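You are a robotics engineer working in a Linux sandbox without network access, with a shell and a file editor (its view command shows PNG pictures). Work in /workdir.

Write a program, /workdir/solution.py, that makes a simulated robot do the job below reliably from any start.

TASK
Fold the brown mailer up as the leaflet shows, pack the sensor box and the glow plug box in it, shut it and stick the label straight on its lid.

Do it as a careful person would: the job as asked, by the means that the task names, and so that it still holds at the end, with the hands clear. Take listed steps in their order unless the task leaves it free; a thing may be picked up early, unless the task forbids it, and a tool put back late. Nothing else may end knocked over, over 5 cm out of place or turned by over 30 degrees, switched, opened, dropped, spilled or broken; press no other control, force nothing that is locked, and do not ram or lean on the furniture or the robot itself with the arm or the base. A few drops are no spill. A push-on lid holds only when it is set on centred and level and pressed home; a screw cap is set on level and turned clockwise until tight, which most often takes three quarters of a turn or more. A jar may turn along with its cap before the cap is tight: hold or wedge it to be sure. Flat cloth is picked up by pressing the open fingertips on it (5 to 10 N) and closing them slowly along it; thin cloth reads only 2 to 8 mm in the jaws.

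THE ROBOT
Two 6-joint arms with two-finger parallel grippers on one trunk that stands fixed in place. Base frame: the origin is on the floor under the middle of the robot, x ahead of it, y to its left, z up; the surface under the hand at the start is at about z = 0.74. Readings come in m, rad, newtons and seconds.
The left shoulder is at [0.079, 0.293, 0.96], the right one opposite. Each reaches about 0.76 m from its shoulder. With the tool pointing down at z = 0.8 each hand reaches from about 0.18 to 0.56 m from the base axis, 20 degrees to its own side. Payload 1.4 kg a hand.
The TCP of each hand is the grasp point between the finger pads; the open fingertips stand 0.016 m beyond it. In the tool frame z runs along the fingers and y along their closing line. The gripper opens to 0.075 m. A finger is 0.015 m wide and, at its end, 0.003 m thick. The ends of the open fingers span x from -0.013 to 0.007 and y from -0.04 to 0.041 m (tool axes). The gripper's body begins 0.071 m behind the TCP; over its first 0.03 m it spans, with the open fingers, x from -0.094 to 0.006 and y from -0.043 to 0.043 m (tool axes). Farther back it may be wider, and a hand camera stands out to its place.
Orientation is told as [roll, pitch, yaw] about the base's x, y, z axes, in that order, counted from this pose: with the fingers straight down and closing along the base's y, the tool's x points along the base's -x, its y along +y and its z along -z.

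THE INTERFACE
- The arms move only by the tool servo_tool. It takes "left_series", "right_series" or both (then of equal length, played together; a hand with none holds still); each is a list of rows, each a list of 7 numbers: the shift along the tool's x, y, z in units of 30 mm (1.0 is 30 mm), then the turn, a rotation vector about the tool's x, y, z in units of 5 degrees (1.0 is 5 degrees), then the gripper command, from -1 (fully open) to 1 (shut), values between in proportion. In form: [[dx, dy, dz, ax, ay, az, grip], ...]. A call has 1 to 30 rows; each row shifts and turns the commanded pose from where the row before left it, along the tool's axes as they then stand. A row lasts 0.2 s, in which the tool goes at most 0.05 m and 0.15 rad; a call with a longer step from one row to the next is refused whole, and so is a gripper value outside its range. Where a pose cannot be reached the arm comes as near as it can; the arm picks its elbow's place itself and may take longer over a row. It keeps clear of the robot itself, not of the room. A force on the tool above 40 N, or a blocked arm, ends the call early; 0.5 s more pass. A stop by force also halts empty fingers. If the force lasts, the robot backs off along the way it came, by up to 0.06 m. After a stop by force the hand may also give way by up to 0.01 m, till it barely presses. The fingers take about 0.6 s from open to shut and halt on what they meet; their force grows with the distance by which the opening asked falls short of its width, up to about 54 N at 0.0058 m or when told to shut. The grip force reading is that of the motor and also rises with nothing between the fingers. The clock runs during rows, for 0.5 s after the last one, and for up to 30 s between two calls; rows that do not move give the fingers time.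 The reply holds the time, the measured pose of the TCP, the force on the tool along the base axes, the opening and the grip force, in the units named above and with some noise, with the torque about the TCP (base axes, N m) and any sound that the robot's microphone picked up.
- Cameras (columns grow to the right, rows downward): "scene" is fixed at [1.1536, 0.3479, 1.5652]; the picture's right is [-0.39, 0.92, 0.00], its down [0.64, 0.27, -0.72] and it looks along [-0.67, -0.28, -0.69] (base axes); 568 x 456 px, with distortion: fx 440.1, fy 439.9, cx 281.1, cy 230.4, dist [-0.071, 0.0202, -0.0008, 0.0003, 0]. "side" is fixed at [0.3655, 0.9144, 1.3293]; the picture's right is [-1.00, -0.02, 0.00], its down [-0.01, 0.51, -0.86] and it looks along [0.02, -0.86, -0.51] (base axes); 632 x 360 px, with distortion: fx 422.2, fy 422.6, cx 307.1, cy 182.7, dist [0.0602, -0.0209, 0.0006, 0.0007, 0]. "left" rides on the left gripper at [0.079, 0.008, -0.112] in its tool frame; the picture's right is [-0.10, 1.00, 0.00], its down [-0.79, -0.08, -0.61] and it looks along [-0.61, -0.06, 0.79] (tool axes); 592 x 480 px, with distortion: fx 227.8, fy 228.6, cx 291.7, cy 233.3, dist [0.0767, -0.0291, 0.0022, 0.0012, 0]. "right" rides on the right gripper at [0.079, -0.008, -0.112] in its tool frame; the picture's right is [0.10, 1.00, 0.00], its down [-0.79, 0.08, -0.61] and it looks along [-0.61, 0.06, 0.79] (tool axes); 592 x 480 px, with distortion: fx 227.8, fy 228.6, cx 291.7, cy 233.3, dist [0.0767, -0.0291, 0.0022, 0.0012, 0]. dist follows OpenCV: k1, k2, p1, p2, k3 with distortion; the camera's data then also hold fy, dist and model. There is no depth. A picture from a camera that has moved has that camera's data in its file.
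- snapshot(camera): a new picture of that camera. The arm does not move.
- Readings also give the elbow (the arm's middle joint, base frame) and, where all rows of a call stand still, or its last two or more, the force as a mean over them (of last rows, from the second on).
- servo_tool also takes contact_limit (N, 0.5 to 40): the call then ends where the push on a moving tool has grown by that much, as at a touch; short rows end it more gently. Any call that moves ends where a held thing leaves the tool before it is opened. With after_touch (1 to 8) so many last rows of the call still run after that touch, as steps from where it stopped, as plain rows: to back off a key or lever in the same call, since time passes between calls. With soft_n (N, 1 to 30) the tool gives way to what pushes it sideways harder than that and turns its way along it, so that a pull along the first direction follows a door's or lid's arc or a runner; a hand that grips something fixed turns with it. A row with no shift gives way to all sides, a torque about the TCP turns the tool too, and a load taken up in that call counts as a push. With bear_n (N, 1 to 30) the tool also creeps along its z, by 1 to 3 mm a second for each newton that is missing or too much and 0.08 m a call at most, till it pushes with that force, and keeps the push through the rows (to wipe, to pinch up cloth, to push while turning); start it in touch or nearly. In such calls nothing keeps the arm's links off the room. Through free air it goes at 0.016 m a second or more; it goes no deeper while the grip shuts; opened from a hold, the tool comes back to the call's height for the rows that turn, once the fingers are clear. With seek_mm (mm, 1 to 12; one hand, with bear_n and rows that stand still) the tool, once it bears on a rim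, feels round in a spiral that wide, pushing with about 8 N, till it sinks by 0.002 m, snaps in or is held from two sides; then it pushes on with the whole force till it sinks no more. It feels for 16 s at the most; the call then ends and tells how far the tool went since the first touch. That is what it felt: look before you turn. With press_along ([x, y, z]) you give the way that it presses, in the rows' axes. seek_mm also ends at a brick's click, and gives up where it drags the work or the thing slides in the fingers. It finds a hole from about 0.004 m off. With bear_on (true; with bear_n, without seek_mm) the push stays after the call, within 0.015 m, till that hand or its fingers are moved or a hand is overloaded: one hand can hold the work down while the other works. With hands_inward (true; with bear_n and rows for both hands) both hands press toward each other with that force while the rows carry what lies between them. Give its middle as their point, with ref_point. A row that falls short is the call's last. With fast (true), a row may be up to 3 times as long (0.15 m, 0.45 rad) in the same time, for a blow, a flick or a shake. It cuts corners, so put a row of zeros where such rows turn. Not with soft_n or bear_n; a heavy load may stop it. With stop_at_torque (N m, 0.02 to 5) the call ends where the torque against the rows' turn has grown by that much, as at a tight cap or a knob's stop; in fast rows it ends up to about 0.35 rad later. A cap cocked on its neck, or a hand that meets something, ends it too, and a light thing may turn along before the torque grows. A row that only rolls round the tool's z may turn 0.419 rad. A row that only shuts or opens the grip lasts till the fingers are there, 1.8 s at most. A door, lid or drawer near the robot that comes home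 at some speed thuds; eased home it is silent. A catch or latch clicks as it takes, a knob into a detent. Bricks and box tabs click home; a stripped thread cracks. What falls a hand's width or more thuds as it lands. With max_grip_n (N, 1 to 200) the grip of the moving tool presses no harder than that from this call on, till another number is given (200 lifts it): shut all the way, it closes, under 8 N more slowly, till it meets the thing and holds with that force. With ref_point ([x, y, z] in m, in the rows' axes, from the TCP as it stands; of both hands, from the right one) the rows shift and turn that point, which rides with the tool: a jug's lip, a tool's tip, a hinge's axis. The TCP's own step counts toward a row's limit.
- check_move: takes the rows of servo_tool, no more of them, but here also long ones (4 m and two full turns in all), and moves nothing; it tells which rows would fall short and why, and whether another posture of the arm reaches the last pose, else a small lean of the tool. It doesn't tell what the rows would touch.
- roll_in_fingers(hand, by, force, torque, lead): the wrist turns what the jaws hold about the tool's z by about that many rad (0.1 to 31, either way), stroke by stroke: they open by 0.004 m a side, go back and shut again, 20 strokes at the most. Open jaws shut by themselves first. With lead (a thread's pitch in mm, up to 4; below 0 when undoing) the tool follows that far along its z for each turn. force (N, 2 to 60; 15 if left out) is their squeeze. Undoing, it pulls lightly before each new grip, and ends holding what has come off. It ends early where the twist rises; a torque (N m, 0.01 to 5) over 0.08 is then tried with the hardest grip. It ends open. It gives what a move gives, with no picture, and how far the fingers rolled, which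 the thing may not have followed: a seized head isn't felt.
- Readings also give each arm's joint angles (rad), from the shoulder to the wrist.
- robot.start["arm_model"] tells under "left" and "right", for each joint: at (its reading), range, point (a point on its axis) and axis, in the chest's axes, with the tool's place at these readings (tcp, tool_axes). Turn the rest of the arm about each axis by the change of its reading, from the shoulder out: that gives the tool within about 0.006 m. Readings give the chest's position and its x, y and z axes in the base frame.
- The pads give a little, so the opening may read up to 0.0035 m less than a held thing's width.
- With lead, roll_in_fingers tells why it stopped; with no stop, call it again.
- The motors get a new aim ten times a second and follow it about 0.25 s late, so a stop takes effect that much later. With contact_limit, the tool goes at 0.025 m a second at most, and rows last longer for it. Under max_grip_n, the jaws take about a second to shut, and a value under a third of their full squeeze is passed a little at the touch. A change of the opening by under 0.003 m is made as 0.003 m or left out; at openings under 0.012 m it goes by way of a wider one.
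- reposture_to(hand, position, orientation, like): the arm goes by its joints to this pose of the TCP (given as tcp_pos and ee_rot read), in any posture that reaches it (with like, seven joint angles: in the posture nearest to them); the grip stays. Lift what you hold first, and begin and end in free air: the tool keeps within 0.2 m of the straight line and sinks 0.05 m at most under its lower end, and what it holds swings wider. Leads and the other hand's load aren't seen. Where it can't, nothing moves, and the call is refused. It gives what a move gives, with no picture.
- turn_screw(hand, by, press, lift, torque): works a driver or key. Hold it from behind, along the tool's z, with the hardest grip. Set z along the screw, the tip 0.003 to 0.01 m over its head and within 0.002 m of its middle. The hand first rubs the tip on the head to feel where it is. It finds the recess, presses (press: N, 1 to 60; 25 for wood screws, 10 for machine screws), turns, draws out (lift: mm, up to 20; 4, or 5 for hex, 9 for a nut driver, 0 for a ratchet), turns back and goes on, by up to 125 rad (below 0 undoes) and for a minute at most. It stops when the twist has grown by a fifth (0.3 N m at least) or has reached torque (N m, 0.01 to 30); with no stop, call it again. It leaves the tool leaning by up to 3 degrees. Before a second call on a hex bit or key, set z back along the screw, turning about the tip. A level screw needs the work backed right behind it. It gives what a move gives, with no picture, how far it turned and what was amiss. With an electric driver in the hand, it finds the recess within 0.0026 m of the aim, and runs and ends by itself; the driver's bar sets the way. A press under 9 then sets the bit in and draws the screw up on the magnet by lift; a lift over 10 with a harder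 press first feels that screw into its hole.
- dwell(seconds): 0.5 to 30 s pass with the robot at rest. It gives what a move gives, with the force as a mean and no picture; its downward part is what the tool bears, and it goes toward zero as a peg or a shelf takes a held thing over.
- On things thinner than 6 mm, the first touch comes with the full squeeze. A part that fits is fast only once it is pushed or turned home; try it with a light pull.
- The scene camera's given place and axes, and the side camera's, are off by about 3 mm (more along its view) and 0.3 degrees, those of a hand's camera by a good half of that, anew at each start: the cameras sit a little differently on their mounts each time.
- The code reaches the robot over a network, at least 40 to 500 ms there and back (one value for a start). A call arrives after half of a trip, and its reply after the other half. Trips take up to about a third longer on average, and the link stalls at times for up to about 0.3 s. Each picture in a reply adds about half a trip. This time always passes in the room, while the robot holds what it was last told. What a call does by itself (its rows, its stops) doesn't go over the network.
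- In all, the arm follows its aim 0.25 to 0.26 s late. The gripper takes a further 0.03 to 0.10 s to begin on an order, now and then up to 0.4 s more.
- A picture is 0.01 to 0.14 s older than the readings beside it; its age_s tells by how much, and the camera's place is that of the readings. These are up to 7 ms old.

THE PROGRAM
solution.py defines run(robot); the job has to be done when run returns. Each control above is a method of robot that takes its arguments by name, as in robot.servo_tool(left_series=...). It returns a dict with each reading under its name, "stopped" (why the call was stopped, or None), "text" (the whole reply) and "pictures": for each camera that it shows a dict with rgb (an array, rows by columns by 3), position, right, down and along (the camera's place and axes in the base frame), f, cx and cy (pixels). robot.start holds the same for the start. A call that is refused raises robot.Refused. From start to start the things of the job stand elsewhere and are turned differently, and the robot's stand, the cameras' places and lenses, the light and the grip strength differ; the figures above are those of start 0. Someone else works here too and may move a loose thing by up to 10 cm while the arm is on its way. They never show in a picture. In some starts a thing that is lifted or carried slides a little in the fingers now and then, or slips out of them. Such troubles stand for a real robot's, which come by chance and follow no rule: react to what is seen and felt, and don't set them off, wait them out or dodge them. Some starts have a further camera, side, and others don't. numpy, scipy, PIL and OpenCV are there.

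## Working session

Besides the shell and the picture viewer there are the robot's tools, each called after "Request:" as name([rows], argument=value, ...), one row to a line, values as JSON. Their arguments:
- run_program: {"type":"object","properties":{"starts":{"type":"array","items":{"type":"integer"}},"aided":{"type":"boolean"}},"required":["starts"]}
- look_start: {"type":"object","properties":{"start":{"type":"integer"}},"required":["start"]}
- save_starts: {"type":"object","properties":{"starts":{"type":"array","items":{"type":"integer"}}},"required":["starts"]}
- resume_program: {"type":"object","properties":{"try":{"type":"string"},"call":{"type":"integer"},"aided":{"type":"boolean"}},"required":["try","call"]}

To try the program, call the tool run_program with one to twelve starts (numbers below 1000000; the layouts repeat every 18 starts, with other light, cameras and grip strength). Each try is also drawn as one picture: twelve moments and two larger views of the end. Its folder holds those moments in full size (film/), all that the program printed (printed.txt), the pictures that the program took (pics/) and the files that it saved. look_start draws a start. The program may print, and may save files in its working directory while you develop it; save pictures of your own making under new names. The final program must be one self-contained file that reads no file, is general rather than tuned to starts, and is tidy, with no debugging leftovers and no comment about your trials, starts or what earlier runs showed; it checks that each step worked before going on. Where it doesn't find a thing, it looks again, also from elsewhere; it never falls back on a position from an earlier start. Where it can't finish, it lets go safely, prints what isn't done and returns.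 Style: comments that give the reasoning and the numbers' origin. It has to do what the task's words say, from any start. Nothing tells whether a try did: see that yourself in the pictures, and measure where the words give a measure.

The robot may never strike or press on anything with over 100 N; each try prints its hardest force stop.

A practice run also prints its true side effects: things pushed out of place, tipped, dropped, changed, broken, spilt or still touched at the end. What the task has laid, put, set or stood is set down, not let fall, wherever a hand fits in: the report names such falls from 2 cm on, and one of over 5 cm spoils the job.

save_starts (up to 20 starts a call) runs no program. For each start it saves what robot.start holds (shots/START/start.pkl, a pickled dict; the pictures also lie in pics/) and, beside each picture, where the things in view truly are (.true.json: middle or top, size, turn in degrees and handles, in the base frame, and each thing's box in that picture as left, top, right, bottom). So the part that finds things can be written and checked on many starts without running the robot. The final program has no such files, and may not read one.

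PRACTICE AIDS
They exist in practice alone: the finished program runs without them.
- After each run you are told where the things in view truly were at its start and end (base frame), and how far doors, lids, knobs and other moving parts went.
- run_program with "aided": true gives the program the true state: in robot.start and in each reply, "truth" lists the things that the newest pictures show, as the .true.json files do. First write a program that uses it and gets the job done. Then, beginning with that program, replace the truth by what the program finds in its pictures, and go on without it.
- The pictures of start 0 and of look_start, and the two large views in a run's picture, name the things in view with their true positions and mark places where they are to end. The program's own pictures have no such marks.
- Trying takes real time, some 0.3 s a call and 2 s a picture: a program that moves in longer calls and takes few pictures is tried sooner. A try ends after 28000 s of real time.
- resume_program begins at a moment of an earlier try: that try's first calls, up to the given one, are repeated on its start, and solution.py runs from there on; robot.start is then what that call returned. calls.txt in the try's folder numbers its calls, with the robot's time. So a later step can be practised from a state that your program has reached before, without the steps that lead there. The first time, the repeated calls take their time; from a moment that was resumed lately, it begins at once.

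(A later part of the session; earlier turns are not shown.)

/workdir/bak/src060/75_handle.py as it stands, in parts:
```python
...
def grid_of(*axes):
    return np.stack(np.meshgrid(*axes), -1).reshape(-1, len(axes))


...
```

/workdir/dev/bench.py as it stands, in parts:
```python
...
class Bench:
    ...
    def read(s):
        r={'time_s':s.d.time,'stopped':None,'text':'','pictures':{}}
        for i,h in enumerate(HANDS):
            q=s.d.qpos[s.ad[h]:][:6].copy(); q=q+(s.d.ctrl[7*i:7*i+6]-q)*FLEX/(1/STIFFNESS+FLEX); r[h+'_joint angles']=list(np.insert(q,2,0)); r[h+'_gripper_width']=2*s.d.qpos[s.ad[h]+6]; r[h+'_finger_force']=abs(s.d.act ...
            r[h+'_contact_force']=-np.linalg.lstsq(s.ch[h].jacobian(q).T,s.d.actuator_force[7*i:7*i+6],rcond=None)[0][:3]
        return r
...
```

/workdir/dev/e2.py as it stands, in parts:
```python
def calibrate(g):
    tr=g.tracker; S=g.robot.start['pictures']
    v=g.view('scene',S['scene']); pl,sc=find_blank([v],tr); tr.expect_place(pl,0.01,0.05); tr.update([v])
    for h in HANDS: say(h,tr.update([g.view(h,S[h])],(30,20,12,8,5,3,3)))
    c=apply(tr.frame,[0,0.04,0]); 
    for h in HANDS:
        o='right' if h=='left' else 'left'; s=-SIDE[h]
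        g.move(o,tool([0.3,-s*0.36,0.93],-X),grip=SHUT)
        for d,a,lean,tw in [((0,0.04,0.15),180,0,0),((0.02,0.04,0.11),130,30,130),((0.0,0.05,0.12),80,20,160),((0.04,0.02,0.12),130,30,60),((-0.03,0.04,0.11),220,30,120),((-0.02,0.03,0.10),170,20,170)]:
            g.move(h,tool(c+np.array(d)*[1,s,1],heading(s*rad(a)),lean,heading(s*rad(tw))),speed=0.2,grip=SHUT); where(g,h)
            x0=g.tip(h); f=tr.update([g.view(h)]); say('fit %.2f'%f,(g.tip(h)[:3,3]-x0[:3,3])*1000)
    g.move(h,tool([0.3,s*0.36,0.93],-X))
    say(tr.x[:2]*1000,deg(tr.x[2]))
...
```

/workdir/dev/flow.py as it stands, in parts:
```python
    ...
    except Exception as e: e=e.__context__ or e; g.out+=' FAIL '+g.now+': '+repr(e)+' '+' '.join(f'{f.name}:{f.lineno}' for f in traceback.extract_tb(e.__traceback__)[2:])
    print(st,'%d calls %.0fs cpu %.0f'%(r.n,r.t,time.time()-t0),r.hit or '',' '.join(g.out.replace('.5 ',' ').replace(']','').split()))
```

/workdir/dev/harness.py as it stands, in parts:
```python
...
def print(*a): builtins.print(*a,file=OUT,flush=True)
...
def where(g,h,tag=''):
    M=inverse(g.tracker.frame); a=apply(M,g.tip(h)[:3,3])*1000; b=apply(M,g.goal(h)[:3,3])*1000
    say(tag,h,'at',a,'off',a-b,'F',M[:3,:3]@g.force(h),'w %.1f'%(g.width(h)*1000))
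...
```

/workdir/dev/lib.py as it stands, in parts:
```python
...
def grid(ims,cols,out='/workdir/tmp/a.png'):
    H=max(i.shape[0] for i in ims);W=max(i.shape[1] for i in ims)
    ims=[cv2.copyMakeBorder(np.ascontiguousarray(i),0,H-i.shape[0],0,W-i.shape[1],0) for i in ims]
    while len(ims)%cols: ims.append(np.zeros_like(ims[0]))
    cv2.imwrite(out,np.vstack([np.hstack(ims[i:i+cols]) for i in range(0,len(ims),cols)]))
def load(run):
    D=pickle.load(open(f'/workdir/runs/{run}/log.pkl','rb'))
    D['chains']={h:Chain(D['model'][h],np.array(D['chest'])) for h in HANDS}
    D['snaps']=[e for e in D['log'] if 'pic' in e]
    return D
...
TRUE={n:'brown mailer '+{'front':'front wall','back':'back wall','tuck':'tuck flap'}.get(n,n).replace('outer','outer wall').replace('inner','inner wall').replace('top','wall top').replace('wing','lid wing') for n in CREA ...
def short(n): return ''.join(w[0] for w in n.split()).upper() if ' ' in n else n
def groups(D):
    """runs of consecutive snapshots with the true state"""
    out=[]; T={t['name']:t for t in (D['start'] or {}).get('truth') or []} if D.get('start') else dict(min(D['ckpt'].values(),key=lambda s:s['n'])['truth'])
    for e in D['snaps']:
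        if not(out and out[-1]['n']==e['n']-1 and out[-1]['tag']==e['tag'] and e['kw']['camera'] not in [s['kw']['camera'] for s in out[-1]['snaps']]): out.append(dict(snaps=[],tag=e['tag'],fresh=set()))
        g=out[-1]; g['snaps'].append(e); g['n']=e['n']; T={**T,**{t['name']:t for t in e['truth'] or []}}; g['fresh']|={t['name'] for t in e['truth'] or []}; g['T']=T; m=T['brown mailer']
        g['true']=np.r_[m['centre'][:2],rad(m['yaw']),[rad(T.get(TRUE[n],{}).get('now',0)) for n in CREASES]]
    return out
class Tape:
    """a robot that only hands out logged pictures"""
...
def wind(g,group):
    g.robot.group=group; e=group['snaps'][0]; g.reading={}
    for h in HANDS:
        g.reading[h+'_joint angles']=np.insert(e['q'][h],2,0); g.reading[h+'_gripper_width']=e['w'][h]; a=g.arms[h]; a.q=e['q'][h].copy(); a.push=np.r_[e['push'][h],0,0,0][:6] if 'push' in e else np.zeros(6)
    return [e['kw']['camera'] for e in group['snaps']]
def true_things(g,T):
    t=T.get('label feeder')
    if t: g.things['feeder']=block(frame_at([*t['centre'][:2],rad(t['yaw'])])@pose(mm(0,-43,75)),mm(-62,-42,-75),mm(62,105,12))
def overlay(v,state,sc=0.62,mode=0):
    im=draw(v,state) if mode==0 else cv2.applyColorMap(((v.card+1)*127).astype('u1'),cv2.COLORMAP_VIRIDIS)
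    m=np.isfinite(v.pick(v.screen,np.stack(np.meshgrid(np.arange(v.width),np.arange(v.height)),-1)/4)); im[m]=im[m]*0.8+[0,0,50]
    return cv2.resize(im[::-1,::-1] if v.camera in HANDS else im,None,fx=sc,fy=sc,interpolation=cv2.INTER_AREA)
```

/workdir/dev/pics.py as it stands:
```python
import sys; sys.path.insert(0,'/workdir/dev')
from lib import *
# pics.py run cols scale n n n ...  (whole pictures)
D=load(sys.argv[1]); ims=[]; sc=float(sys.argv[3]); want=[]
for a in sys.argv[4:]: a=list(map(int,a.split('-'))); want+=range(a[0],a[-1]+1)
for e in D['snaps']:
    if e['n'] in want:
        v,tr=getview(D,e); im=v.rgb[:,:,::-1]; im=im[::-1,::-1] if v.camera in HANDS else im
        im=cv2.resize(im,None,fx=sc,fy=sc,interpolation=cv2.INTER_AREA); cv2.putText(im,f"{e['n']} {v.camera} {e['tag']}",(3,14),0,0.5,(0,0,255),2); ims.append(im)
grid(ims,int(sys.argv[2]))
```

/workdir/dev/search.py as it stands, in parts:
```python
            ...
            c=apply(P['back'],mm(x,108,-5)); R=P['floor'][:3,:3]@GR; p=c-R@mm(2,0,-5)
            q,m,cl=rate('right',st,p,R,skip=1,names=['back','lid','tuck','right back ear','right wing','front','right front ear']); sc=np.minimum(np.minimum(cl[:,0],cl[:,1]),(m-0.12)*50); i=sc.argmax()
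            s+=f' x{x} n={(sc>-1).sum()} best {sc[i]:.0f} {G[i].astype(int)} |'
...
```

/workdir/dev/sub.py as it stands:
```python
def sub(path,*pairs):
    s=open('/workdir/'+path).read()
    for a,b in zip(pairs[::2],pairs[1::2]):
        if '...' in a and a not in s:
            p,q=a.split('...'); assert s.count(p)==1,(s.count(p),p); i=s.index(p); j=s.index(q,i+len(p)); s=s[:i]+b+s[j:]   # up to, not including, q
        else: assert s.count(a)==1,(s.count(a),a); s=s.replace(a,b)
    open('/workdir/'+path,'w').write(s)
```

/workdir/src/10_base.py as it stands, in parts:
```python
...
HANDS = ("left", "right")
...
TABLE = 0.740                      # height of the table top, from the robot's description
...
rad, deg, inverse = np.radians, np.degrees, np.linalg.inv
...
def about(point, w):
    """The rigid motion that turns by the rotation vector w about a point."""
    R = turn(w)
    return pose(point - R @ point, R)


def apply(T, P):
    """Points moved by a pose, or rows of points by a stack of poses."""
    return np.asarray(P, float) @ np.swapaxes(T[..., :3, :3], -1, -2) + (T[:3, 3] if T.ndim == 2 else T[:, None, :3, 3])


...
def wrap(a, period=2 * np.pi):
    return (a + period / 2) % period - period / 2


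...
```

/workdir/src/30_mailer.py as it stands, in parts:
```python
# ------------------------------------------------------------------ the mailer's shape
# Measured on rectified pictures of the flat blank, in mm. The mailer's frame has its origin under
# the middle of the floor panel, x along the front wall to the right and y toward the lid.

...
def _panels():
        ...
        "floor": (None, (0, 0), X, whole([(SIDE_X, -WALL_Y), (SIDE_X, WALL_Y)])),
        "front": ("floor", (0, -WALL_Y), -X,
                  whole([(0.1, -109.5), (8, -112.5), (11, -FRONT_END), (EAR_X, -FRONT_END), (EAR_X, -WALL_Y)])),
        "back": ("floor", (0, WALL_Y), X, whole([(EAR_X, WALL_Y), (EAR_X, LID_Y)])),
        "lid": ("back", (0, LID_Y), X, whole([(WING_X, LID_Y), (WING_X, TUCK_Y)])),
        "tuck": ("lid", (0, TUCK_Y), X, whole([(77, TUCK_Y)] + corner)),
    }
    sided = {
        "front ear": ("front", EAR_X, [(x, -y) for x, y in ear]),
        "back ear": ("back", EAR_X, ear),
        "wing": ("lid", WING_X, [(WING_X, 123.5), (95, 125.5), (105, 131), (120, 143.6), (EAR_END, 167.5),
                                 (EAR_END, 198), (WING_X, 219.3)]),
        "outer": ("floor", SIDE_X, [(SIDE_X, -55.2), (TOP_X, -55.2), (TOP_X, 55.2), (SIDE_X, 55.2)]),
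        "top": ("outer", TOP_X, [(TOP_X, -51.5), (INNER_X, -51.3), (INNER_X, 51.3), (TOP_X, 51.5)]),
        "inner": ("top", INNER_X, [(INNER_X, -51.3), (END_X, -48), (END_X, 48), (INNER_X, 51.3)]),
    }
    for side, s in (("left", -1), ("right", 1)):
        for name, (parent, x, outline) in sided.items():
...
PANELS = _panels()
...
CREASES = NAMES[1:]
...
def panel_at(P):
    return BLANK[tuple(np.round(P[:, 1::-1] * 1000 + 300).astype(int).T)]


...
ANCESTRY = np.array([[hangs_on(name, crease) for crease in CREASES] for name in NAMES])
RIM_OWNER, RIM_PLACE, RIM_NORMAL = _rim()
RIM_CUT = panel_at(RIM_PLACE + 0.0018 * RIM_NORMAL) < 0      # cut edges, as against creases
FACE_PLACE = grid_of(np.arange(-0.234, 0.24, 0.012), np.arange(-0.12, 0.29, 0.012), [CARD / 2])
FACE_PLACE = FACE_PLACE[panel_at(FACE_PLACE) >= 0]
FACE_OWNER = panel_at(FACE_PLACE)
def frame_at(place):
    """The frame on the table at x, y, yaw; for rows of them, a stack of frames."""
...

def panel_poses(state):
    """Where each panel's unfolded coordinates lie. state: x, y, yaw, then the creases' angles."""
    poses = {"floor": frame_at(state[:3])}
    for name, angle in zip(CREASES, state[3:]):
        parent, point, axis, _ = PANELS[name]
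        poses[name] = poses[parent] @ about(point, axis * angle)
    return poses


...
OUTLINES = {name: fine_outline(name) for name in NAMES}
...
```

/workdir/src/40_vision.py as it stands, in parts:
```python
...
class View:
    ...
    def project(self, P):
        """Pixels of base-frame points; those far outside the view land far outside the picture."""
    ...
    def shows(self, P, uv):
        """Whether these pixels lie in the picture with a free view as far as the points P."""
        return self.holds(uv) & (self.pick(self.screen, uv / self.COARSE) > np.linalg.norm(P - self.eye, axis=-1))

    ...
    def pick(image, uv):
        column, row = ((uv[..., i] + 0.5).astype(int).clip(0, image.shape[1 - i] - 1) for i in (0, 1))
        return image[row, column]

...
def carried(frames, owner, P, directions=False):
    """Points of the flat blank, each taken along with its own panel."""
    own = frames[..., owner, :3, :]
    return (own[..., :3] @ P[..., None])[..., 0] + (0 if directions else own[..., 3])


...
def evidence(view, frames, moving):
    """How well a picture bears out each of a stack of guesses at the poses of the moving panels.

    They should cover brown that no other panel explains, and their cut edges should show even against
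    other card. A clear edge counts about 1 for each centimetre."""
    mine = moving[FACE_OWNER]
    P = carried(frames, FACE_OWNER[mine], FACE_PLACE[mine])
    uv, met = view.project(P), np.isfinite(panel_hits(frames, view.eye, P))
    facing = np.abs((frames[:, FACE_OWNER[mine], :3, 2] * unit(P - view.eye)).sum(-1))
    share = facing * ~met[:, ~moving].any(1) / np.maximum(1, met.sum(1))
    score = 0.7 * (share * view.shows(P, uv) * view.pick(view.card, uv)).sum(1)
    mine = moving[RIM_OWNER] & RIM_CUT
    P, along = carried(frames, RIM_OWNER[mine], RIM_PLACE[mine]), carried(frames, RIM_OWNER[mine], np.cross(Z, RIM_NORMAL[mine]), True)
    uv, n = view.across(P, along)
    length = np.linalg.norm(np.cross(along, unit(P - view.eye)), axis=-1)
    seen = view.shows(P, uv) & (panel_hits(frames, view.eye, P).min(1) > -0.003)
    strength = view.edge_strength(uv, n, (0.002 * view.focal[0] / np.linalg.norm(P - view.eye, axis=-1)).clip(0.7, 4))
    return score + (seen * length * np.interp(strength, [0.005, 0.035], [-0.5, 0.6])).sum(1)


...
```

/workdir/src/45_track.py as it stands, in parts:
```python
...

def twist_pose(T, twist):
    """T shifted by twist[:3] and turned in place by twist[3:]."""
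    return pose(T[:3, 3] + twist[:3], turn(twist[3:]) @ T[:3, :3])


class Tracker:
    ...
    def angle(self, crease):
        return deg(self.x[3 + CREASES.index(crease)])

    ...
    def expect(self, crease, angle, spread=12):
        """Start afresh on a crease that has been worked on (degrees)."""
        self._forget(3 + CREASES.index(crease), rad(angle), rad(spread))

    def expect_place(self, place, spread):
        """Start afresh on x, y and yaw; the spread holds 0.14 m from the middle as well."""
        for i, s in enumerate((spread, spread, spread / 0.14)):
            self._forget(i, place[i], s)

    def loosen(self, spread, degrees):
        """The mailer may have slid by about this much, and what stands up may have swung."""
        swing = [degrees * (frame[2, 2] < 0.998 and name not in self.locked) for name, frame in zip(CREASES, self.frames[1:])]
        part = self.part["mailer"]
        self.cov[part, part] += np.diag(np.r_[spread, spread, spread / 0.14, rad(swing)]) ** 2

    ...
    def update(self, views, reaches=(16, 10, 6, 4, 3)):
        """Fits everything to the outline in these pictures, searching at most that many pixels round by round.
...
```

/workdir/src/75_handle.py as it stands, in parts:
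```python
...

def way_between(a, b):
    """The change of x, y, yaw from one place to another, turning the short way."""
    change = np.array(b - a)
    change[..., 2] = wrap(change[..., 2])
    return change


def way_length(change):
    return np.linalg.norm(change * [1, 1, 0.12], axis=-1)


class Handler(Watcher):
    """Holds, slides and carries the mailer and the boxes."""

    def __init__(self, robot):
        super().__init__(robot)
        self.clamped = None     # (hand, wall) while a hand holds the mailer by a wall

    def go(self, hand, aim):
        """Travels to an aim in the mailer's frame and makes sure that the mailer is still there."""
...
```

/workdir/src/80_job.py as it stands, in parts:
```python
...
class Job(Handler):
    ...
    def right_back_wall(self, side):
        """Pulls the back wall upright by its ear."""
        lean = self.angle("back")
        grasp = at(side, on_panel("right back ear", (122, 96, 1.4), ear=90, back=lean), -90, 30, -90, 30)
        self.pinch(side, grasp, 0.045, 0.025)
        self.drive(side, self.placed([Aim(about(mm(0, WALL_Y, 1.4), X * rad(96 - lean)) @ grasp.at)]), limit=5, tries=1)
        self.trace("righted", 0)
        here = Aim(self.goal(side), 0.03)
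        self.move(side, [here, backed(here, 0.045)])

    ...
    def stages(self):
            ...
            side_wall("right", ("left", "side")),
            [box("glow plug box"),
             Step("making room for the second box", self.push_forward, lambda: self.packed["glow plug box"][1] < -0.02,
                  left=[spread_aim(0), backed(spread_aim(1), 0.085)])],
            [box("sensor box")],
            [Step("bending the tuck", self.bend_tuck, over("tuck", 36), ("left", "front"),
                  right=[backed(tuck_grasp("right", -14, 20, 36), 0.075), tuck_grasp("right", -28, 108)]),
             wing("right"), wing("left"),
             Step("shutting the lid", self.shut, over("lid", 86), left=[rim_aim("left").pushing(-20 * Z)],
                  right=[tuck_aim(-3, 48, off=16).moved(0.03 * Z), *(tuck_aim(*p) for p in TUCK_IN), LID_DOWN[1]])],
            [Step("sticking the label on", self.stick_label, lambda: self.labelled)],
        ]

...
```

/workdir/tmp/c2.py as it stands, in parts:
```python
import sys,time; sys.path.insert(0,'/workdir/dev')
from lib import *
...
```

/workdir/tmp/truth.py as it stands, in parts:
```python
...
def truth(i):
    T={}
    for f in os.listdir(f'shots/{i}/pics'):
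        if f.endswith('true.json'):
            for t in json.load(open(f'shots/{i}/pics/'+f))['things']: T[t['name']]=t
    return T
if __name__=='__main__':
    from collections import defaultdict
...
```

View /workdir/tmp/a.png

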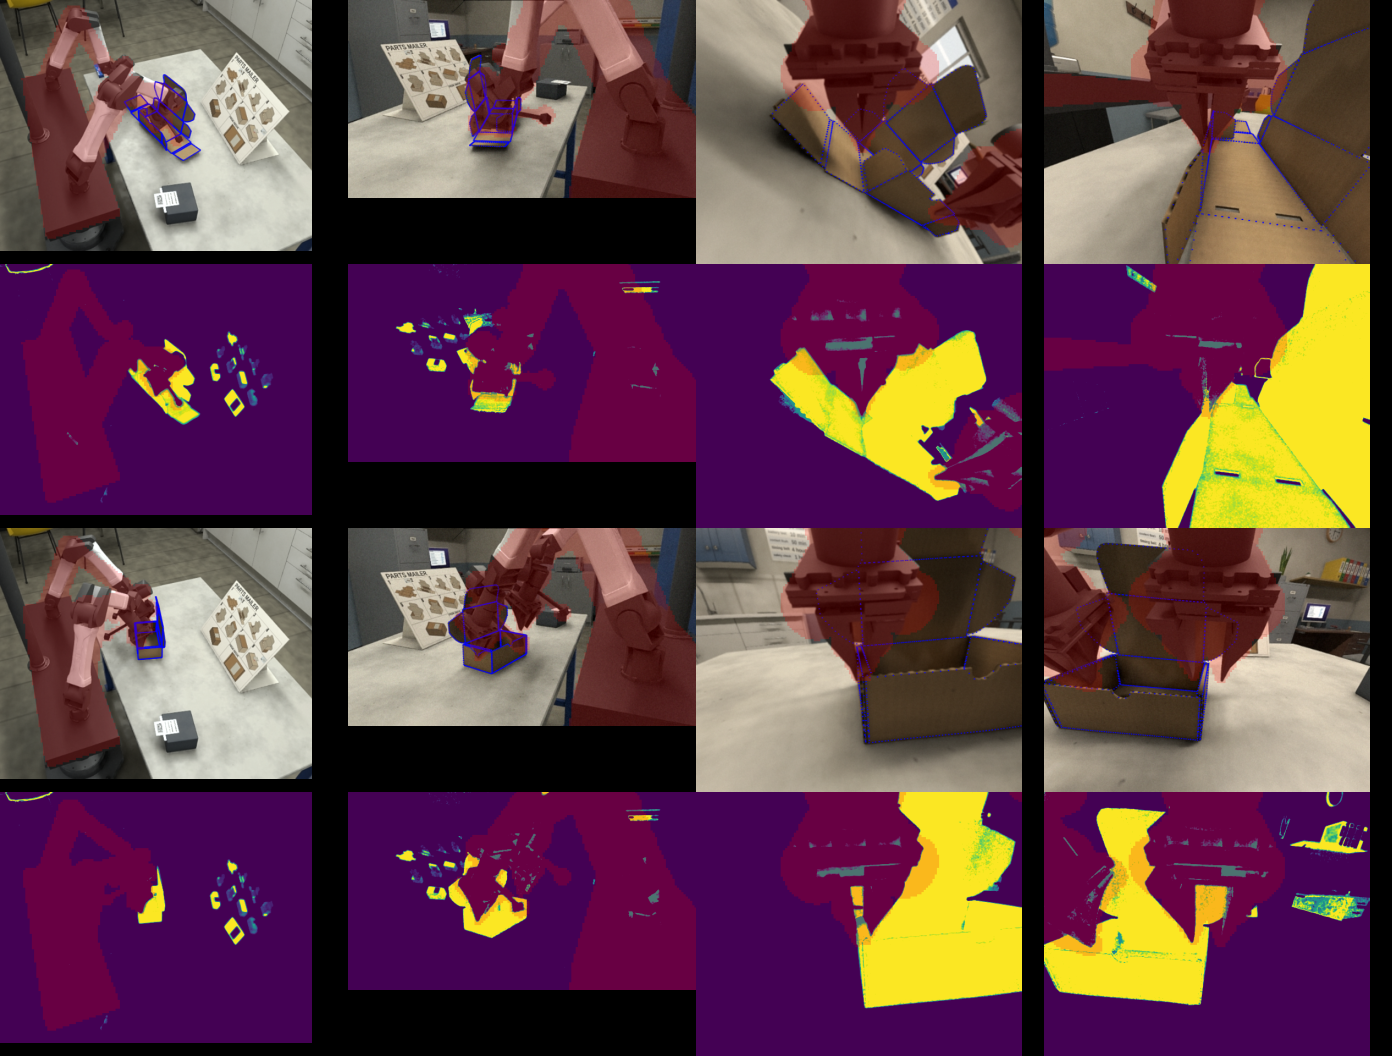

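```bash
cd /workdir && cat >> src/45_track.py <<'EOF'

    # -------------------------------------------------------------- coarse searching

    def sweep(self, views, crease):
        """Tries all angles of a crease against the pictures and takes the best; tells whether that was news."""
        i, frames, now, doubt = CREASES.index(crease), self.frames, self.angle(crease), self.doubt(crease)
        low, high = SWING[crease.split()[-1]]
        change = 3.0 * np.arange(min(0, (low - now) // 3), max(0, (high - now) // 3) + 1)
        point, axis = apply(frames[i + 1], PANELS[crease][1]), frames[i + 1, :3, :3] @ PANELS[crease][2]
        motions = np.array([about(point, axis * a) for a in rad(change)])
        guesses = np.where(ANCESTRY[:, i, None, None], motions[:, None] @ frames, frames)
        possible = (apply(guesses[:, i + 1], OUTLINES[crease])[..., 2].min(1) > TABLE - 0.003) | (change == 0)
        change, guesses = change[possible], guesses[possible]
        # It takes little to overrule what a hand should have done, and much for a crease that none has touched.
        score = sum(evidence(view, guesses, ANCESTRY[:, i]) for view in views)
        belief = score - np.minimum(0.5 * (change / max(doubt, 3)) ** 2, 3 if doubt > SURE else 15)
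        best = np.argmax(belief)
        lead = score[best] - score[np.abs(change - change[best]) > 10].max(initial=-99)
        self.note(crease, now, now + change[best], lead, doubt)
        news = abs(change[best]) > 7
        if news or doubt > SURE:
            self.expect(crease, now + change[best], 3.5 if lead > 2 else 12)
        return news

    def note(self, *a):
        pass

    def search(self, views, places, count):
        """From the best of these places, slides and turns the model until it lies on brown in all pictures."""
        points = apply(inverse(self.frame), carried(self.frames, FACE_OWNER, FACE_PLACE))[::4]

        def score(places):
            P, total = apply(frame_at(places), points), 0
            for view in views:
                uv = view.project(P)
                total = total + (view.shows(P, uv) * view.pick(view.card, uv).clip(max=0.2)).sum(1)
            return total

        found, scores, around = [], score(places), grid_of(*[[0, -1, 1]] * 3) * [1, 1, 8]
        for _ in range(3 * count):
            place = places[np.argmax(scores)]
            scores[way_length(way_between(place, places)) < 0.05] = -np.inf
            for step in 0.016 * 0.75 ** np.arange(9):
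                near = score(place + step * around)
                place = place + step * around[np.argmax(near)]
            if all(way_length(way_between(place, other)) > 0.012 for _, other in found):
                found.append((near.max(), place))
        return [place for _, place in sorted(found, key=lambda pair: -pair[0])[:count]]

    def _fit(self, views):
        for crease in CREASES:
            if self.doubt(crease) > SURE:
                self.sweep(views, crease)
        for _ in range(3):
            fit = self.update(views)
            if len(views) == 1 or not any([self.sweep(views, crease) for crease in CREASES if crease not in self.locked]):
                break
        return fit, self.x.copy(), self.cov.copy()

    def follow(self, views, places=None):
        """Brings the model up to date, searching these places if it is not where it should be.

        Returns the share of its outline that was found; if that is too small, nothing is changed."""
        x, cov = self.x.copy(), self.cov.copy()
        best = self._fit(views)
        if places is not None and (best[0] < GOOD_FIT or cov[0, 0] > 0.01 ** 2):
            self.x = x.copy()
            for view in views:
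                view.jitter = np.zeros(6)
                self.place(view)
            for place in self.search(views, places, 3):
                self.x, self.cov = x.copy(), cov.copy()
                self.expect_place(place, 0.006)
                best = max(best, self._fit(views), key=lambda result: result[0])
                if best[0] > GOOD_FIT:
                    break
        self.x, self.cov = best[1:] if best[0] > POOR_FIT else (x, cov)
        for view in views:
            self.place(view)
        return best[0]
EOF
cat > tmp/e.py <<'EOF'
import sys; sys.path.insert(0,'/workdir/dev')
from sub import sub
sub('src/45_track.py','def twist_pose(T, twist):','''GOOD_FIT, POOR_FIT = 0.75, 0.5     # shares of the outline; a right model finds 0.8 to 0.95 of it, a wrong one under 0.4
SURE = 6.0                         # a crease counts as seen when its spread is under so many degrees
SWING = {"front": (0, 150), "back": (0, 130), "lid": (-45, 100), "tuck": (-45, 120), "ear": (-45, 130),
         "wing": (-30, 140), "outer": (0, 92), "top": (0, 100), "inner": (-6, 110)}


def twist_pose(T, twist):''')
s=open('src/75_handle.py').read(); i=s.index('def way_between'); j=s.index('class Handler'); piece=s[i:j]
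sub('src/75_handle.py',piece,''); sub('src/30_mailer.py','def panel_poses(',piece+'def panel_poses(')
EOF
python3 tmp/e.py
cat > dev/replay.py <<'EOF'
"""Tracks a logged run from its pictures alone and compares with the truth."""
import sys,time,re; sys.path.insert(0,'/workdir/dev')
from lib import *
def outcome(w):
    side=w.split()[2]
    if 'lifting' in w: return {w[12:-12]:12}
    if 'the back wall' in w: return dict(back=82,lid=-2)
    if 'the front wall' in w: return {'front':87,'left front ear':-11,'right front ear':-11}
    if 'folding' in w: return {w[12:]:86 if 'ear' in w else 96}
    if 'rolling' in w: return {side+' outer':90,side+' top':82,side+' inner':97}
    if 'bending' in w: return dict(tuck=50)
    if 'shutting' in w: return dict(lid=91,tuck=88)
    return {}
def replay(run,show=(),verbose=True,last=1e9):
    D=load(run); g=Job(Tape(D)); tr=g.tracker; ends={}; step=None; n=None; bad=False
    for l in open(f'/workdir/runs/{run}/full.txt'):
        if l.startswith('=='):
            if step and n and not bad: ends[n]=step
            step=l[3:].strip(); n=None; bad=False
        elif step and l.startswith(step+':'): bad=True
        m=re.match(r'\[(\d+) t=\d+\] look',l)
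        if m and not(step and 'label' in step and 'label' in l and n and 0): n=int(m[1])
    notes=[]; tr.note=lambda c,a,b,lead,d:(d>SURE or abs(a-b)>7) and notes.append(f'{short(c)}:{a:.0f}>{b:.0f}/{lead:.0f}')
    V=[g.view(c,p) for c,p in D['start']['pictures'].items() if c!='side' or not os.environ.get('NOSIDE')]
    f=tr.follow([v for v in V if v.camera not in HANDS],grid_of(np.arange(.22,.6,.04),np.arange(-.2,.3,.04),rad(np.arange(-180,180,20))))
    for v in V:
        if v.camera in HANDS: tr.update([v],(30,20,12,8,5,3,3))
    ims=[]; E=[]; t0=time.time(); fits=[]; was=''
    for G in groups(D):
        if G['tag'] not in('look','glance','') or G['n']>last: continue
        cams=[c for c in wind(g,G) if c!='side' or not os.environ.get('NOSIDE')]; true_things(g,G['T']); e=G['snaps'][0]; notes.clear(); w=ends.get(G['n'],'')
        if G['tag']=='look':
            tr.loosen(0.004,2.5)
            if e['cov'][0,0]>0.005**2: tr.expect_place(e['x'][:3],0.02 if e['cov'][0,0]>1e-4 else 0.006)
            for c,a in (outcome(w) if w else {}).items(): tr.expect(c,a)
        elif G['tag']: tr.loosen(0.0015,1)
        V=[g.view(c) for c in cams]; f=tr.follow(V,tr.x[:3]+grid_of(*[np.arange(-.12,.13,.03)]*2,rad(np.arange(-45,46,15))) if len(V)>2 else None)
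        x=G['true']; d=tr['mailer']-x; d[2]=wrap(d[2]); d[3:]*=[TRUE[c] in G['fresh'] for c in CREASES]
        if 'rolling' in w and x[3+CREASES.index(w.split()[2]+' inner')]>rad(90):
            for c,a in {'outer':90,'top':82,'inner':97,'front ear':90,'back ear':90}.items(): c=w.split()[2]+' '+c; tr.expect(c,a,0.5); tr.locked.add(c)
        txt=(' PLACE(%.0f,%.0f,%.1f)'%(d[0]*1e3,d[1]*1e3,deg(d[2])) if np.linalg.norm(d[:2])>0.007 or abs(d[2])>rad(1.5) else '')+''.join(f' {short(c)}={tr.angle(c):.0f}({deg(a):.0f})' for c,a,b in zip(CREASES,x[3:],d[3:]) if abs(b)>rad(5) and c not in tr.locked)
        txt+=''.join(f' ?{short(c)}' for c in CREASES if tr.doubt(c)>SURE and G['tag']=='look')
        E.append(d); fits.append(f)
        if verbose and (txt and txt!=was or f<(0.7 if len(V)>2 else 0.5) or notes and os.environ.get('NOTES')): print(G['n'],cams[0][0] if len(cams)==1 else '',''.join(k[0] for k in w.split() if k!='the'),'%.2f'%f,*notes,'|'+txt)
        was=txt
        if str(G['n']) in show: ims+=[overlay(v,tr['mailer'],0.62) for v in V]
    E=np.array(E); print(run,'cpu %.0f'%(time.time()-t0),'fit %.2f'%np.mean(fits),'bias',np.median(E[:,:3],0)*[1e3,1e3,57],'sd',E[:,:3].std(0)*[1e3,1e3,57],'creases',np.round(deg(np.sqrt((E[:,3:]**2).mean(0)))).astype(int))
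    if ims: grid(ims,4)
if __name__=='__main__': replay(sys.argv[1],sys.argv[2:],not sys.argv[2:],max(map(int,sys.argv[2:]),default=1e9))
EOF
export OMP_NUM_THREADS=1 OPENBLAS_NUM_THREADS=1; (NOTES=1 python3 dev/replay.py 060_start2 > tmp/o1.txt 2>&1 & NOTES=1 python3 dev/replay.py 060_start7 > tmp/o2.txt 2>&1; wait); head -60 tmp/o1.txt | cut -c1-200; tail -1 tmp/o1.txt; wc tmp/o?.txt
```

```text
Traceback (most recent call last):
  File "/workdir/dev/replay.py", line 49, in <module>
    if __name__=='__main__': replay(sys.argv[1],sys.argv[2:],not sys.argv[2:],max(map(int,sys.argv[2:]),default=1e9))
                             ~~~~~~^^^^^^^^^^^^^^^^^^^^^^^^^^^^^^^^^^^^^^^^^^^^^^^^^^^^^^^^^^^^^^^^^^^^^^^^^^^^^^^^^^
  File "/workdir/dev/replay.py", line 25, in replay
    f=tr.follow([v for v in V if v.camera not in HANDS],grid_of(np.arange(.22,.6,.04),np.arange(-.2,.3,.04),rad(np.arange(-180,180,20))))
  File "/workdir/src/45_track.py", line 207, in follow
    best = self._fit(views)
  File "/workdir/src/45_track.py", line 198, in _fit
    if len(views) == 1 or not any([self.sweep(views, crease) for crease in CREASES if crease not in self.locked]):
                                   ~~~~~~~~~~^^^^^^^^^^^^^^^
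  File "/workdir/src/45_track.py", line 157, in sweep
    score = sum(evidence(view, guesses, ANCESTRY[:, i]) for view in views)
  File "/workdir/src/45_track.py", line 157, in <genexpr>
    score = sum(evidence(view, guesses, ANCESTRY[:, i]) for view in views)
                ~~~~~~~~^^^^^^^^^^^^^^^^^^^^^^^^^^^^^^^
  File "/workdir/src/40_vision.py", line 129, in evidence
    facing = np.abs((frames[:, FACE_OWNER[mine], :3, 2] * unit(P - view.eye)).sum(-1))
                     ~~~~~~~~~~~~~~~~~~~~~~~~~~~~~~~~~~~^~~~~~~~~~~~~~~~~~~~
ValueError: operands could not be broadcast together with shapes (132,51,3) (51,132,3) 
ValueError: operands could not be broadcast together with shapes (132,51,3) (51,132,3) 
  20  126 1455 tmp/o1.txt
  20  126 1455 tmp/o2.txt
  40  252 2910 total
```

```bash
cd /workdir && cat > tmp/e.py <<'EOF'
import sys; sys.path.insert(0,'/workdir/dev')
from sub import sub
sub('src/40_vision.py','frames[:, FACE_OWNER[mine], :3, 2] *','frames[..., :3, 2][:, FACE_OWNER[mine]] *')
sub('src/45_track.py','if len(views) == 1 or not any(','if len(views) == 1 or fit < 0.35 or not any(')
EOF
python3 tmp/e.py
cat > tmp/r.sh <<'EOF'
cd /workdir; export OMP_NUM_THREADS=1 OPENBLAS_NUM_THREADS=1; (python3 dev/replay.py $1 > tmp/o1.txt 2>&1 & python3 dev/replay.py $2 > tmp/o2.txt 2>&1; wait); for f in tmp/o1.txt tmp/o2.txt; do head -n -1 $f | head -${3:-40} | cut -c1-160; tail -1 $f; done
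EOF
time NOTES=1 sh tmp/r.sh 060_start2 060_start7
```

```text
122   0.93 front:0>15/83 |
138   0.98 tuck:-0>15/35 |
193   0.34 | PLACE(20,8,-0.4) back=-0(80) LBE=0(-9)
196 l  0.25 | PLACE(20,8,-0.4) back=-0(80) LBE=0(-9) RBE=-0(-9)
202 r  0.21 | PLACE(20,8,-0.4) back=-0(80) LBE=0(-9) RBE=-0(-9)
228   0.20 | PLACE(20,8,-0.4) front=17(88) back=-0(80) LFE=-0(-13) LBE=0(-9) RFE=1(-13) RBE=-0(-9)
231 r  0.33 | PLACE(20,8,-0.4) front=17(88) back=-0(80) RFE=1(-13) RBE=-0(-9)
245   0.35 | PLACE(28,3,-0.4) front=17(88) back=-0(80) RFE=1(-13) RBE=-0(-9) RI=0(16)
248 l  0.05 | PLACE(28,3,-0.4) front=17(88) back=-0(80) LFE=-0(-13) LBE=0(-9) RFE=1(-13)
266   0.20 | front=17(88) back=-0(80) LFE=-0(-13) LBE=0(-9) RFE=1(-13)
268 l  0.36 | front=17(88) back=-0(80) LFE=-0(-13) LBE=0(-9)
282   0.76 front:17>86/12 tuck:15>117/20 LFE:-0>-9/26 RFE:1>-11/9 back:-0>78/44 tuck:115>22/45 LT:-0>12/20 | LBE=0(-9) LT=11(-0) LI=0(16)
284 r  0.84 | LBE=-0(-9) LT=11(-0) LI=-0(16)
294 l  0.86 | PLACE(5,-0,1.5) LT=10(-0) LI=-1(16) RBE=-1(-9)
315   0.81 LFE:-9>81/12 | LT=10(-0) LI=1(16)
317 l  0.83 | LT=11(-0) LI=2(16)
340   0.86 LBE:-7>86/7 RT:0>12/13 | LT=9(-0) LI=3(16) RT=14(-0)
342 l  0.86 | LT=9(-0) RT=13(-0)
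355 l  0.88 | LT=8(-0) LI=3(16) RT=13(-0)
398   0.88 LO:-0>90/23 | LT=8(82) LI=3(98)
414 r  0.98 | LT=8(81) LI=3(99) RT=12(-0) RI=1(16)
437   0.89 RFE:-7>86/6 | LT=8(81) LI=3(99) RT=9(-0) RI=5(16)
441 l  0.93 | LT=8(81) LI=3(98) RT=9(-0) RI=5(16)
444 l  0.87 | LT=7(81) LI=3(98)
460   0.92 LT:6>63/5 LI:2>83/4 | LT=64(81) LI=83(98)
470 r  0.89 | LT=66(81) LI=83(100) RT=8(-0) RI=5(16)
494   0.87 RBE:-10>80/14 | LT=69(81) LI=84(100) RT=6(-0) RI=8(16)
497 r  0.96 | LT=71(81) LI=84(100) RT=6(-0) RI=8(16)
549   0.94 RO:0>90/21 RT:6>72/3 | LT=71(81) LI=84(100) RT=75(82) RI=8(98)
553 l  0.89 | LT=71(81) LI=84(99) RT=73(82) RI=8(98)
575   0.92 LT:71>89/15 LI:84>99/4 RI:12>87/2 | LT=88(81) RT=77(82)
578   0.76 | LT=88(81) RT=77(82) RI=87(98)
604   0.92 LT:88>79/11 | RFE=84(90) RI=87(98)
606 l  0.89 | RI=87(98)
630 l  0.89 | RI=87(98)
644 l  0.93 RI:87>87/1 | RI=87(98)
662   0.93 RI:87>108/4 LT:80>92/1 RBE:82>31/12 | LT=88(81) RFE=80(90) RI=111(98)
674 r  0.91 | LT=89(81)
691   0.93 tuck:19>46/28 LT:90>81/6 | LBE=84(90)
693 r  0.92 | RBE=38(90) RI=107(98)
060_start2 cpu 43 fit 0.82 bias [ 1.75  0.55 -0.01] sd [5.55 2.3  0.43] creases [18 25 26 15  4  5  4  1 21 26  5 11  4  1  4 17]
125   0.95 front:-0>12/61 |
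141   0.97 tuck:-0>12/20 |
208   0.90 back:0>81/89 | LBE=-0(-8)
210 l  0.79 | LBE=-1(-8)
212 r  0.77 | LBE=-1(-8) RBE=-1(-8)
268   0.88 front:21>30/11 |
301   0.95 front:29>86/64 | LFE=-2(-10) RFE=-3(-10)
339   0.96 RT:0>12/19 | RT=12(-0) RI=0(15)
376   0.96 LT:0>12/30 | LT=14(-0) LI=0(16)
378 r  0.95 | LT=13(-0) LI=-0(16) RT=12(-0)
388 l  0.90 | LT=13(-0) LI=-0(16) RT=11(-0)
410   0.96 LFE:-9>84/11 | LT=13(-0) LI=2(16) RT=11(-0)
436   0.94 LBE:-3>84/11 | LT=10(-0) LI=5(16) RT=9(-0)
438 l  0.85 | LT=10(-0) RT=9(-0)
452 l  0.92 | LT=8(-0) LI=4(16) RT=8(-0)
493   0.94 LO:0>90/26 LI:5>-4/-0 LI:-1>-4/-2 | LT=9(81) LI=-4(98) ?LI
497 r  0.91 LI:-4>2/-2 | LT=9(81) LI=2(98)
500 l  0.90 LI:2>11/-2 | LT=9(81) LI=11(98)
518   0.97 LI:11>77/3 LT:12>93/15 | LT=93(81) LI=79(98)
526 r  0.96 | LT=93(82) LI=79(99) RT=6(-0) RI=6(15)
548   0.88 LI:79>94/12 | LT=92(82) RFE=-8(87) RT=5(-0) RI=6(15)
550 r  0.95 | LT=91(82) RT=5(-0) RI=6(15)
574   0.82 RBE:-7>80/12 | LT=91(82) RFE=-4(87) RT=6(-0) RI=5(15)
581 l  0.97 | LT=91(82) RFE=-2(87)
599   0.98 RFE:4>85/11 | LT=91(82)
612 r  0.95 | LT=90(82) RT=6(-0) RI=4(15)
655   0.91 RO:-0>90/18 RT:6>99/5 | LT=90(82) RT=99(84) RI=4(95)
659 l  0.97 | LT=90(82) RT=100(84) RI=4(95)
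662 l  0.98 | LT=90(82) RT=100(84)
680   0.97 RT:100>88/3 RI:4>103/15 | LT=89(82) RFE=84(90)
707   0.98 LT:88>79/7 | RFE=83(90)
719   0.98 | LT=74(82) RT=90(84)
722   0.99 | LT=74(82) RFE=82(90) RT=89(84)
733 l  0.91 | LT=74(82) RT=89(84)
746   0.98 LI:100>103/7 | LT=71(82) LI=103(97) RFE=82(90) RT=91(84)
766   0.96 LT:73>61/1 RBE:82>91/-3 LT:73>85/1 RBE:83>8/2 RI:93>102/1 | LBE=84(90) LI=107(97) RFE=79(90) RT=97(84) ?RI
768 l  0.92 RI:102>81/1 | LBE=84(90) LI=107(97) RFE=78(90) RT=97(84)
778 r  0.96 RI:81>39/8 | LBE=84(90) LI=107(97)
794   0.93 tuck:30>48/14 | LBE=84(90) LT=75(82) LI=111(97)
802 r  0.83 | LT=75(82) RFE=82(90) RBE=49(90) RT=98(84) RI=39(95)
060_start7 cpu 53 fit 0.93 bias [-0.66 -1.12  0.37] sd [1.24 0.84 0.35] creases [ 1  1  4  9  3  3  1  1 13 17 17  8  2  1 10 28]
real	0m54.984s
user	1m34.988s
sys	0m2.735s
```

```bash
cd /workdir && sed -i "s/^        if l.startswith('=='):/        l=l.strip()\n        if l.startswith('=='):/" dev/replay.py && NOTES=1 sh tmp/r.sh 060_start2 060_start7
```

```text
108  lffe 0.95 front:12>3/135 |
122  lffe 0.94 front:12>18/51 |
138  ltfe 0.98 tuck:12>15/20 |
193  rbw 0.88 back:82>88/63 lid:-2>-2/43 LBE:0>-9/36 |
196 l  0.88 | RBE=-0(-9)
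202 r  0.72 | RBE=-1(-9)
228  rfw 0.91 front:87>87/35 LFE:-11>-8/1 RFE:-11>-17/-0 | RFE=-19(-13)
245  lrife 0.89 RI:12>18/17 |
282  llife 0.88 LI:12>15/28 |
315  flfe 0.85 LFE:86>77/11 | LFE=77(86)
340  flbe 0.87 LBE:86>83/8 | LFE=77(86)
355 l  0.88 | LFE=76(86)
398  rlw 0.90 LO:90>90/16 LT:82>88/0 LI:97>97/-0 LT:80>71/-0 LI:99>99/8 |
437  frfe 0.89 RFE:86>86/10 |
494  frbe 0.88 RBE:86>83/10 |
549  rrw 0.95 RO:90>90/17 RT:82>91/5 RI:97>97/4 |
691  bt 0.97 tuck:50>47/17 |
715  frw 0.82 RW:96>90/5 | RW=91(97)
722 r  0.96 | RW=90(97)
732 l  0.91 | RW=88(97)
754  flw 0.89 LW:96>99/2 | RW=89(97)
758 r  0.93 | RW=88(97)
761 r  0.94 | RW=89(97)
779   0.97 | RW=91(97)
830  sl 0.99 lid:91>88/30 tuck:88>88/17 LW:98>110/9 | lid=86(92) LW=110(95) RW=90(96)
845   0.99 RW:90>117/12 RW:90>117/12 | LW=110(95) RW=117(96)
847 r  0.00 | LW=110(95)
872 r  0.94 | LW=110(95) RW=117(96)
896  slo 0.99 LW:110>80/0 LW:80>80/-0 | LW=80(95) RW=117(96) ?LW
060_start2 cpu 29 fit 0.91 bias [1.32 0.15 0.06] sd [1.36 1.2  0.4 ] creases [1 1 2 1 2 1 5 0 1 2 1 1 5 1 1 0]
125  lffe 0.95 front:12>15/18 |
141  ltfe 0.97 tuck:12>15/35 |
208  rbw 0.89 back:82>85/49 lid:-2>-5/76 | LBE=-0(-8)
210 l  0.79 | LBE=-1(-8)
212 r  0.76 | LBE=-1(-8) RBE=-1(-8)
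268  rfw 0.88 front:87>33/4 LFE:-11>-8/3 RFE:-11>4/-0 |
301  rfw 0.95 front:87>87/57 LFE:-11>-8/5 RFE:-11>-2/9 |
339  lrife 0.97 RI:12>15/24 |
376  llife 0.96 LI:12>12/15 |
410  flfe 0.95 LFE:86>77/0 |
436  flbe 0.94 LBE:86>86/10 |
493  rlw 0.95 LO:90>90/10 LT:82>91/9 LI:97>97/11 |
548  frfe 0.88 RFE:86>83/6 |
574  frbe 0.83 RBE:86>77/7 |
655  rrw 0.91 RO:90>90/10 RT:82>91/4 RI:97>97/6 |
794  bt 0.93 tuck:50>47/14 |
854  frw 0.95 RW:96>102/4 |
892  flw 0.96 LW:96>96/8 |
941  bt 0.94 tuck:50>38/21 |
1015  sl 0.99 lid:91>85/15 tuck:88>88/5 LW:96>108/7 | LW=109(98)
060_start7 cpu 36 fit 0.94 bias [-0.73 -1.25  0.36] sd [1.25 0.82 0.35] creases [1 1 1 1 1 1 3 0 1 1 1 1 1 0 1 1]
```

```bash
cd /workdir && cat > tmp/e.py <<'EOF'
import sys; sys.path.insert(0,'/workdir/dev')
from sub import sub
sub('src/40_vision.py','.min(1) > -0.003)','.min(1) > -0.001)',
"    mine = moving[RIM_OWNER] & RIM_CUT\n","""    mine = moving[RIM_OWNER] & (RIM_BEYOND < RIM_OWNER)
    ups = frames[..., :3, 2]
    sharp = (RIM_BEYOND[mine] < 0) | ((ups[:, RIM_OWNER[mine]] * ups[:, RIM_BEYOND[mine]]).sum(-1) < 0.7).all(0)
""","seen = view.shows(P, uv) & (panel","seen = sharp & view.shows(P, uv) & (panel",
"and their cut edges should show even against\n    other card.","and their cut edges and sharp folds should\n    show even against other card.")
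sub('src/30_mailer.py',"RIM_CUT = panel_at(RIM_PLACE + 0.0018 * RIM_NORMAL) < 0      # cut edges, as against creases","RIM_BEYOND = panel_at(RIM_PLACE + 0.0018 * RIM_NORMAL)      # the panel across a crease; -1 at a cut edge")
sub('dev/replay.py',"            tr.loosen(0.004,2.5)\n","","tr.expect(c,a)\n","tr.expect(c,a)\n            tr.loosen(0.004,2.5)\n","dict(back=82,lid=-2)","{'back':82,'lid':-2,'left back ear':-8,'right back ear':-8}",
"        txt=(' PLACE","        if 'shutting' in w and x[5]>rad(70): tr.locked|={'left wing','right wing'}\n        txt=(' PLACE")
EOF
python3 tmp/e.py; NOSIDE=1 sh tmp/r.sh 060_start2 060_start7;  sh tmp/r.sh 054_start0 054_start7; sh tmp/r.sh 052_start13 052_start7
```

```text
94 l  0.75 | PLACE(-2,7,0.3)
196 l  0.92 | RBE=10(-9)
202 r  0.69 | RBE=9(-9)
228  rfw 0.93 front:87>87/21 LFE:-11>-8/-0 RFE:-11>-23/1 LFE:-10>-7/-0 RBE:6>-3/9 LFE:-11>-11/-0 | RFE=-21(-13) ?LFE
294 l  0.92 | PLACE(0,4,1.6)
315  flfe 0.91 LFE:86>77/10 | LFE=77(86)
340  flbe 0.91 LBE:86>83/9 | LFE=77(86)
355 l  0.87 | LFE=76(86)
715  frw 0.76 RW:96>90/4 | RW=89(97)
722 r  0.96 | RW=88(97)
732 l  0.91 | RW=86(97)
754  flw 0.93 LW:96>99/2 LW:85>85/1 | LW=85(95) RW=86(97) ?LW
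758 r  0.94 LW:85>85/-0 | LW=84(95) RW=85(97)
761 r  0.93 LW:84>90/-1 | LW=90(95) RW=87(97)
779   0.96 LW:90>96/10 | RW=88(97)
847 r  0.00 |
060_start2 cpu 24 fit 0.91 bias [-1.44  4.57  0.24] sd [0.93 1.42 0.41] creases [1 1 1 1 2 1 6 0 1 1 1 3 4 1 1 0]
271 l  0.87 | RFE=4(-1)
548  frfe 0.96 RFE:86>80/6 | RFE=80(87)
655  rrw 0.98 RO:90>90/29 RT:82>76/2 RI:97>97/3 RT:79>94/3 | front=94(89)
659 l  0.97 | front=95(89)
870 l  0.91 | RW=91(96)
896 r  0.93 | RW=90(96)
928 r  0.94 | RW=90(96)
941  bt 0.92 tuck:50>38/21 | RW=87(96)
948 r  0.96 | RW=88(96)
964   0.97 | RW=90(96)
060_start7 cpu 33 fit 0.94 bias [ 0.26 -1.78  0.54] sd [1.11 0.88 0.35] creases [1 1 1 1 1 1 3 0 0 1 1 0 2 0 1 1]
452  frfe 0.95 RFE:86>77/7 | RFE=77(88)
479 l  0.96 | RFE=75(88)
511  frbe 0.96 RBE:86>77/10 | RFE=75(88)
665 l  0.93 | lid=4(-1)
692  bt 0.88 tuck:50>17/17 | lid=-1(-6) tuck=45(50)
054_start0 cpu 31 fit 0.93 bias [-1.53 -1.64 -0.11] sd [0.78 0.95 0.28] creases [1 1 1 1 1 1 1 0 2 2 3 0 1 0 3 2]
295  rbw 0.95 back:82>22/29 lid:-2>1/29 LBE:-8>109/2 RBE:-8>-5/2 LBE:108>0/24 | lid=24(29)
441  rbw 0.40 back:82>55/27 lid:-2>1/4 LBE:-8>-11/7 RBE:-8>4/1 back:82>61/39 lid:-2>-2/11 LBE:-8>-17/10 RBE:-8>-8/-0 back:82>64/3 lid:-2>-2/11 LBE:-8>-20/7 RBE:
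448   0.46 back:82>58/44 lid:-2>-5/47 LBE:-8>-17/9 RBE:-8>-8/1 back:82>55/55 lid:-2>1/24 LBE:-8>-14/8 RBE:-8>-8/0 back:82>58/58 lid:-2>1/27 LBE:-8>-11/7 RBE:-8>
452   0.45 back:82>55/51 lid:-2>1/47 LBE:-8>-14/7 RBE:-8>-11/0 back:82>55/53 lid:-2>1/26 LBE:-8>-14/8 RBE:-8>-8/-0 back:82>55/57 lid:-2>1/24 LBE:-8>-11/8 RBE:-8
054_start7 cpu 40 fit 0.93 bias [-0.61 -1.79  0.15] sd [5.89 0.84 0.87] creases [ 2 11 17  7  1  2  0  0  0  0  0  1  0  0  0  0]
361  flfe 0.90 LFE:86>80/13 | LFE=80(87)
390  flbe 0.85 LBE:86>83/12 | LFE=80(87)
455  rlw 0.90 LO:90>72/14 LT:82>94/-0 LI:97>97/-2 LT:88>10/9 LI:99>99/16 | LFE=80(88) LT=11(54) LI=99(56)
458 l  0.84 | LFE=79(87) LO=78(52) LT=11(52) LI=99(54)
498  rlw 0.91 LO:90>78/22 LT:82>88/1 LI:97>103/0 LT:83>14/4 LI:104>104/12 | LFE=80(89) LT=14(54) LI=104(65)
501 l  0.82 | LFE=79(87) LO=81(52) LT=14(52) LI=104(61)
674  rrw 0.88 RO:90>57/29 RT:82>91/0 RI:97>4/20 | RT=85(62) RI=4(29)
676 r  0.82 | RO=61(51) RT=85(55) RI=4(26)
716  rrw 0.86 RO:90>63/27 RT:82>13/4 RI:97>97/18 RT:17>8/19 | RT=12(62) RI=99(45)
718 r  0.82 | RO=69(52) RT=12(58) RI=99(44)
760  rrw 0.84 RO:90>66/25 RT:82>19/10 RI:97>97/17 | RT=21(59) RI=98(56)
762 r  0.81 | RO=65(52) RT=22(58) RI=99(56)
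937 r  0.72 | PLACE(1,-9,0.5)
947 l  0.19 | PLACE(-22,-46,-1.5)
969 l  0.27 | PLACE(-17,-37,0.8)
981 r  0.64 | PLACE(2,-9,0.4)
991 l  0.17 | PLACE(-13,-47,-0.6)
1013 l  0.20 | PLACE(-12,-42,0.2)
1035 l  0.19 | PLACE(-12,-45,-0.3)
1078 l  0.26 | PLACE(-23,-43,-0.1)
1090 r  0.64 | PLACE(0,-9,0.1)
1100 l  0.16 | PLACE(-20,-46,-1.9)
1122 l  0.27 | PLACE(-16,-39,-1.1)
052_start13 cpu 41 fit 0.84 bias [ 1.7  -3.99 -0.19] sd [4.84 9.88 0.51] creases [ 1  1  2  1  2  1  1  4  8  8  3  3  1 19 19 18]
052_start7 cpu 77 fit 0.96 bias [-0.12 -2.64  0.4 ] sd [1.47 0.69 0.27] creases [3 0 0 0 2 0 0 0 0 0 0 0 0 0 0 0]
```

```bash
cd /workdir && grep -n "\[44[0-9]\|\[43[0-9]" runs/054_start7/full.txt | cut -c1-200; python3 dev/replay.py 054_start0 692; cp tmp/a.png tmp/b.png; python3 dev/pics.py 054_start7 4 0.62 438-441; python3 -c "
import cv2,numpy as np
cv2.imwrite('/workdir/tmp/a.png',np.vstack([cv2.imread('/workdir/tmp/a.png'),cv2.imread('/workdir/tmp/b.png')]))"
```

```text
64:[435 t=523] peak  l off[0.5 -2.3 15.2] F[3.3 -3.6 -8.7] r off[3. 0.6 4.9] F[ 0.  0. -16.] w0.0/4.2 | (475,74,-24) back=51 lid=142 tuck=-36 LW=-13
65:[441 t=528] look 0.68 (446,78,-21) back=24 lid=87 tuck=-20 LFE=1 LW=-1 RW=-1 
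69:[448 t=533] look 0.76 RT=1 
054_start0 cpu 25 fit 0.94 bias [-1.54 -1.87 -0.09] sd [0.75 0.96 0.23] creases [1 1 2 1 1 1 1 0 2 1 3 1 0 0 2 2]
```

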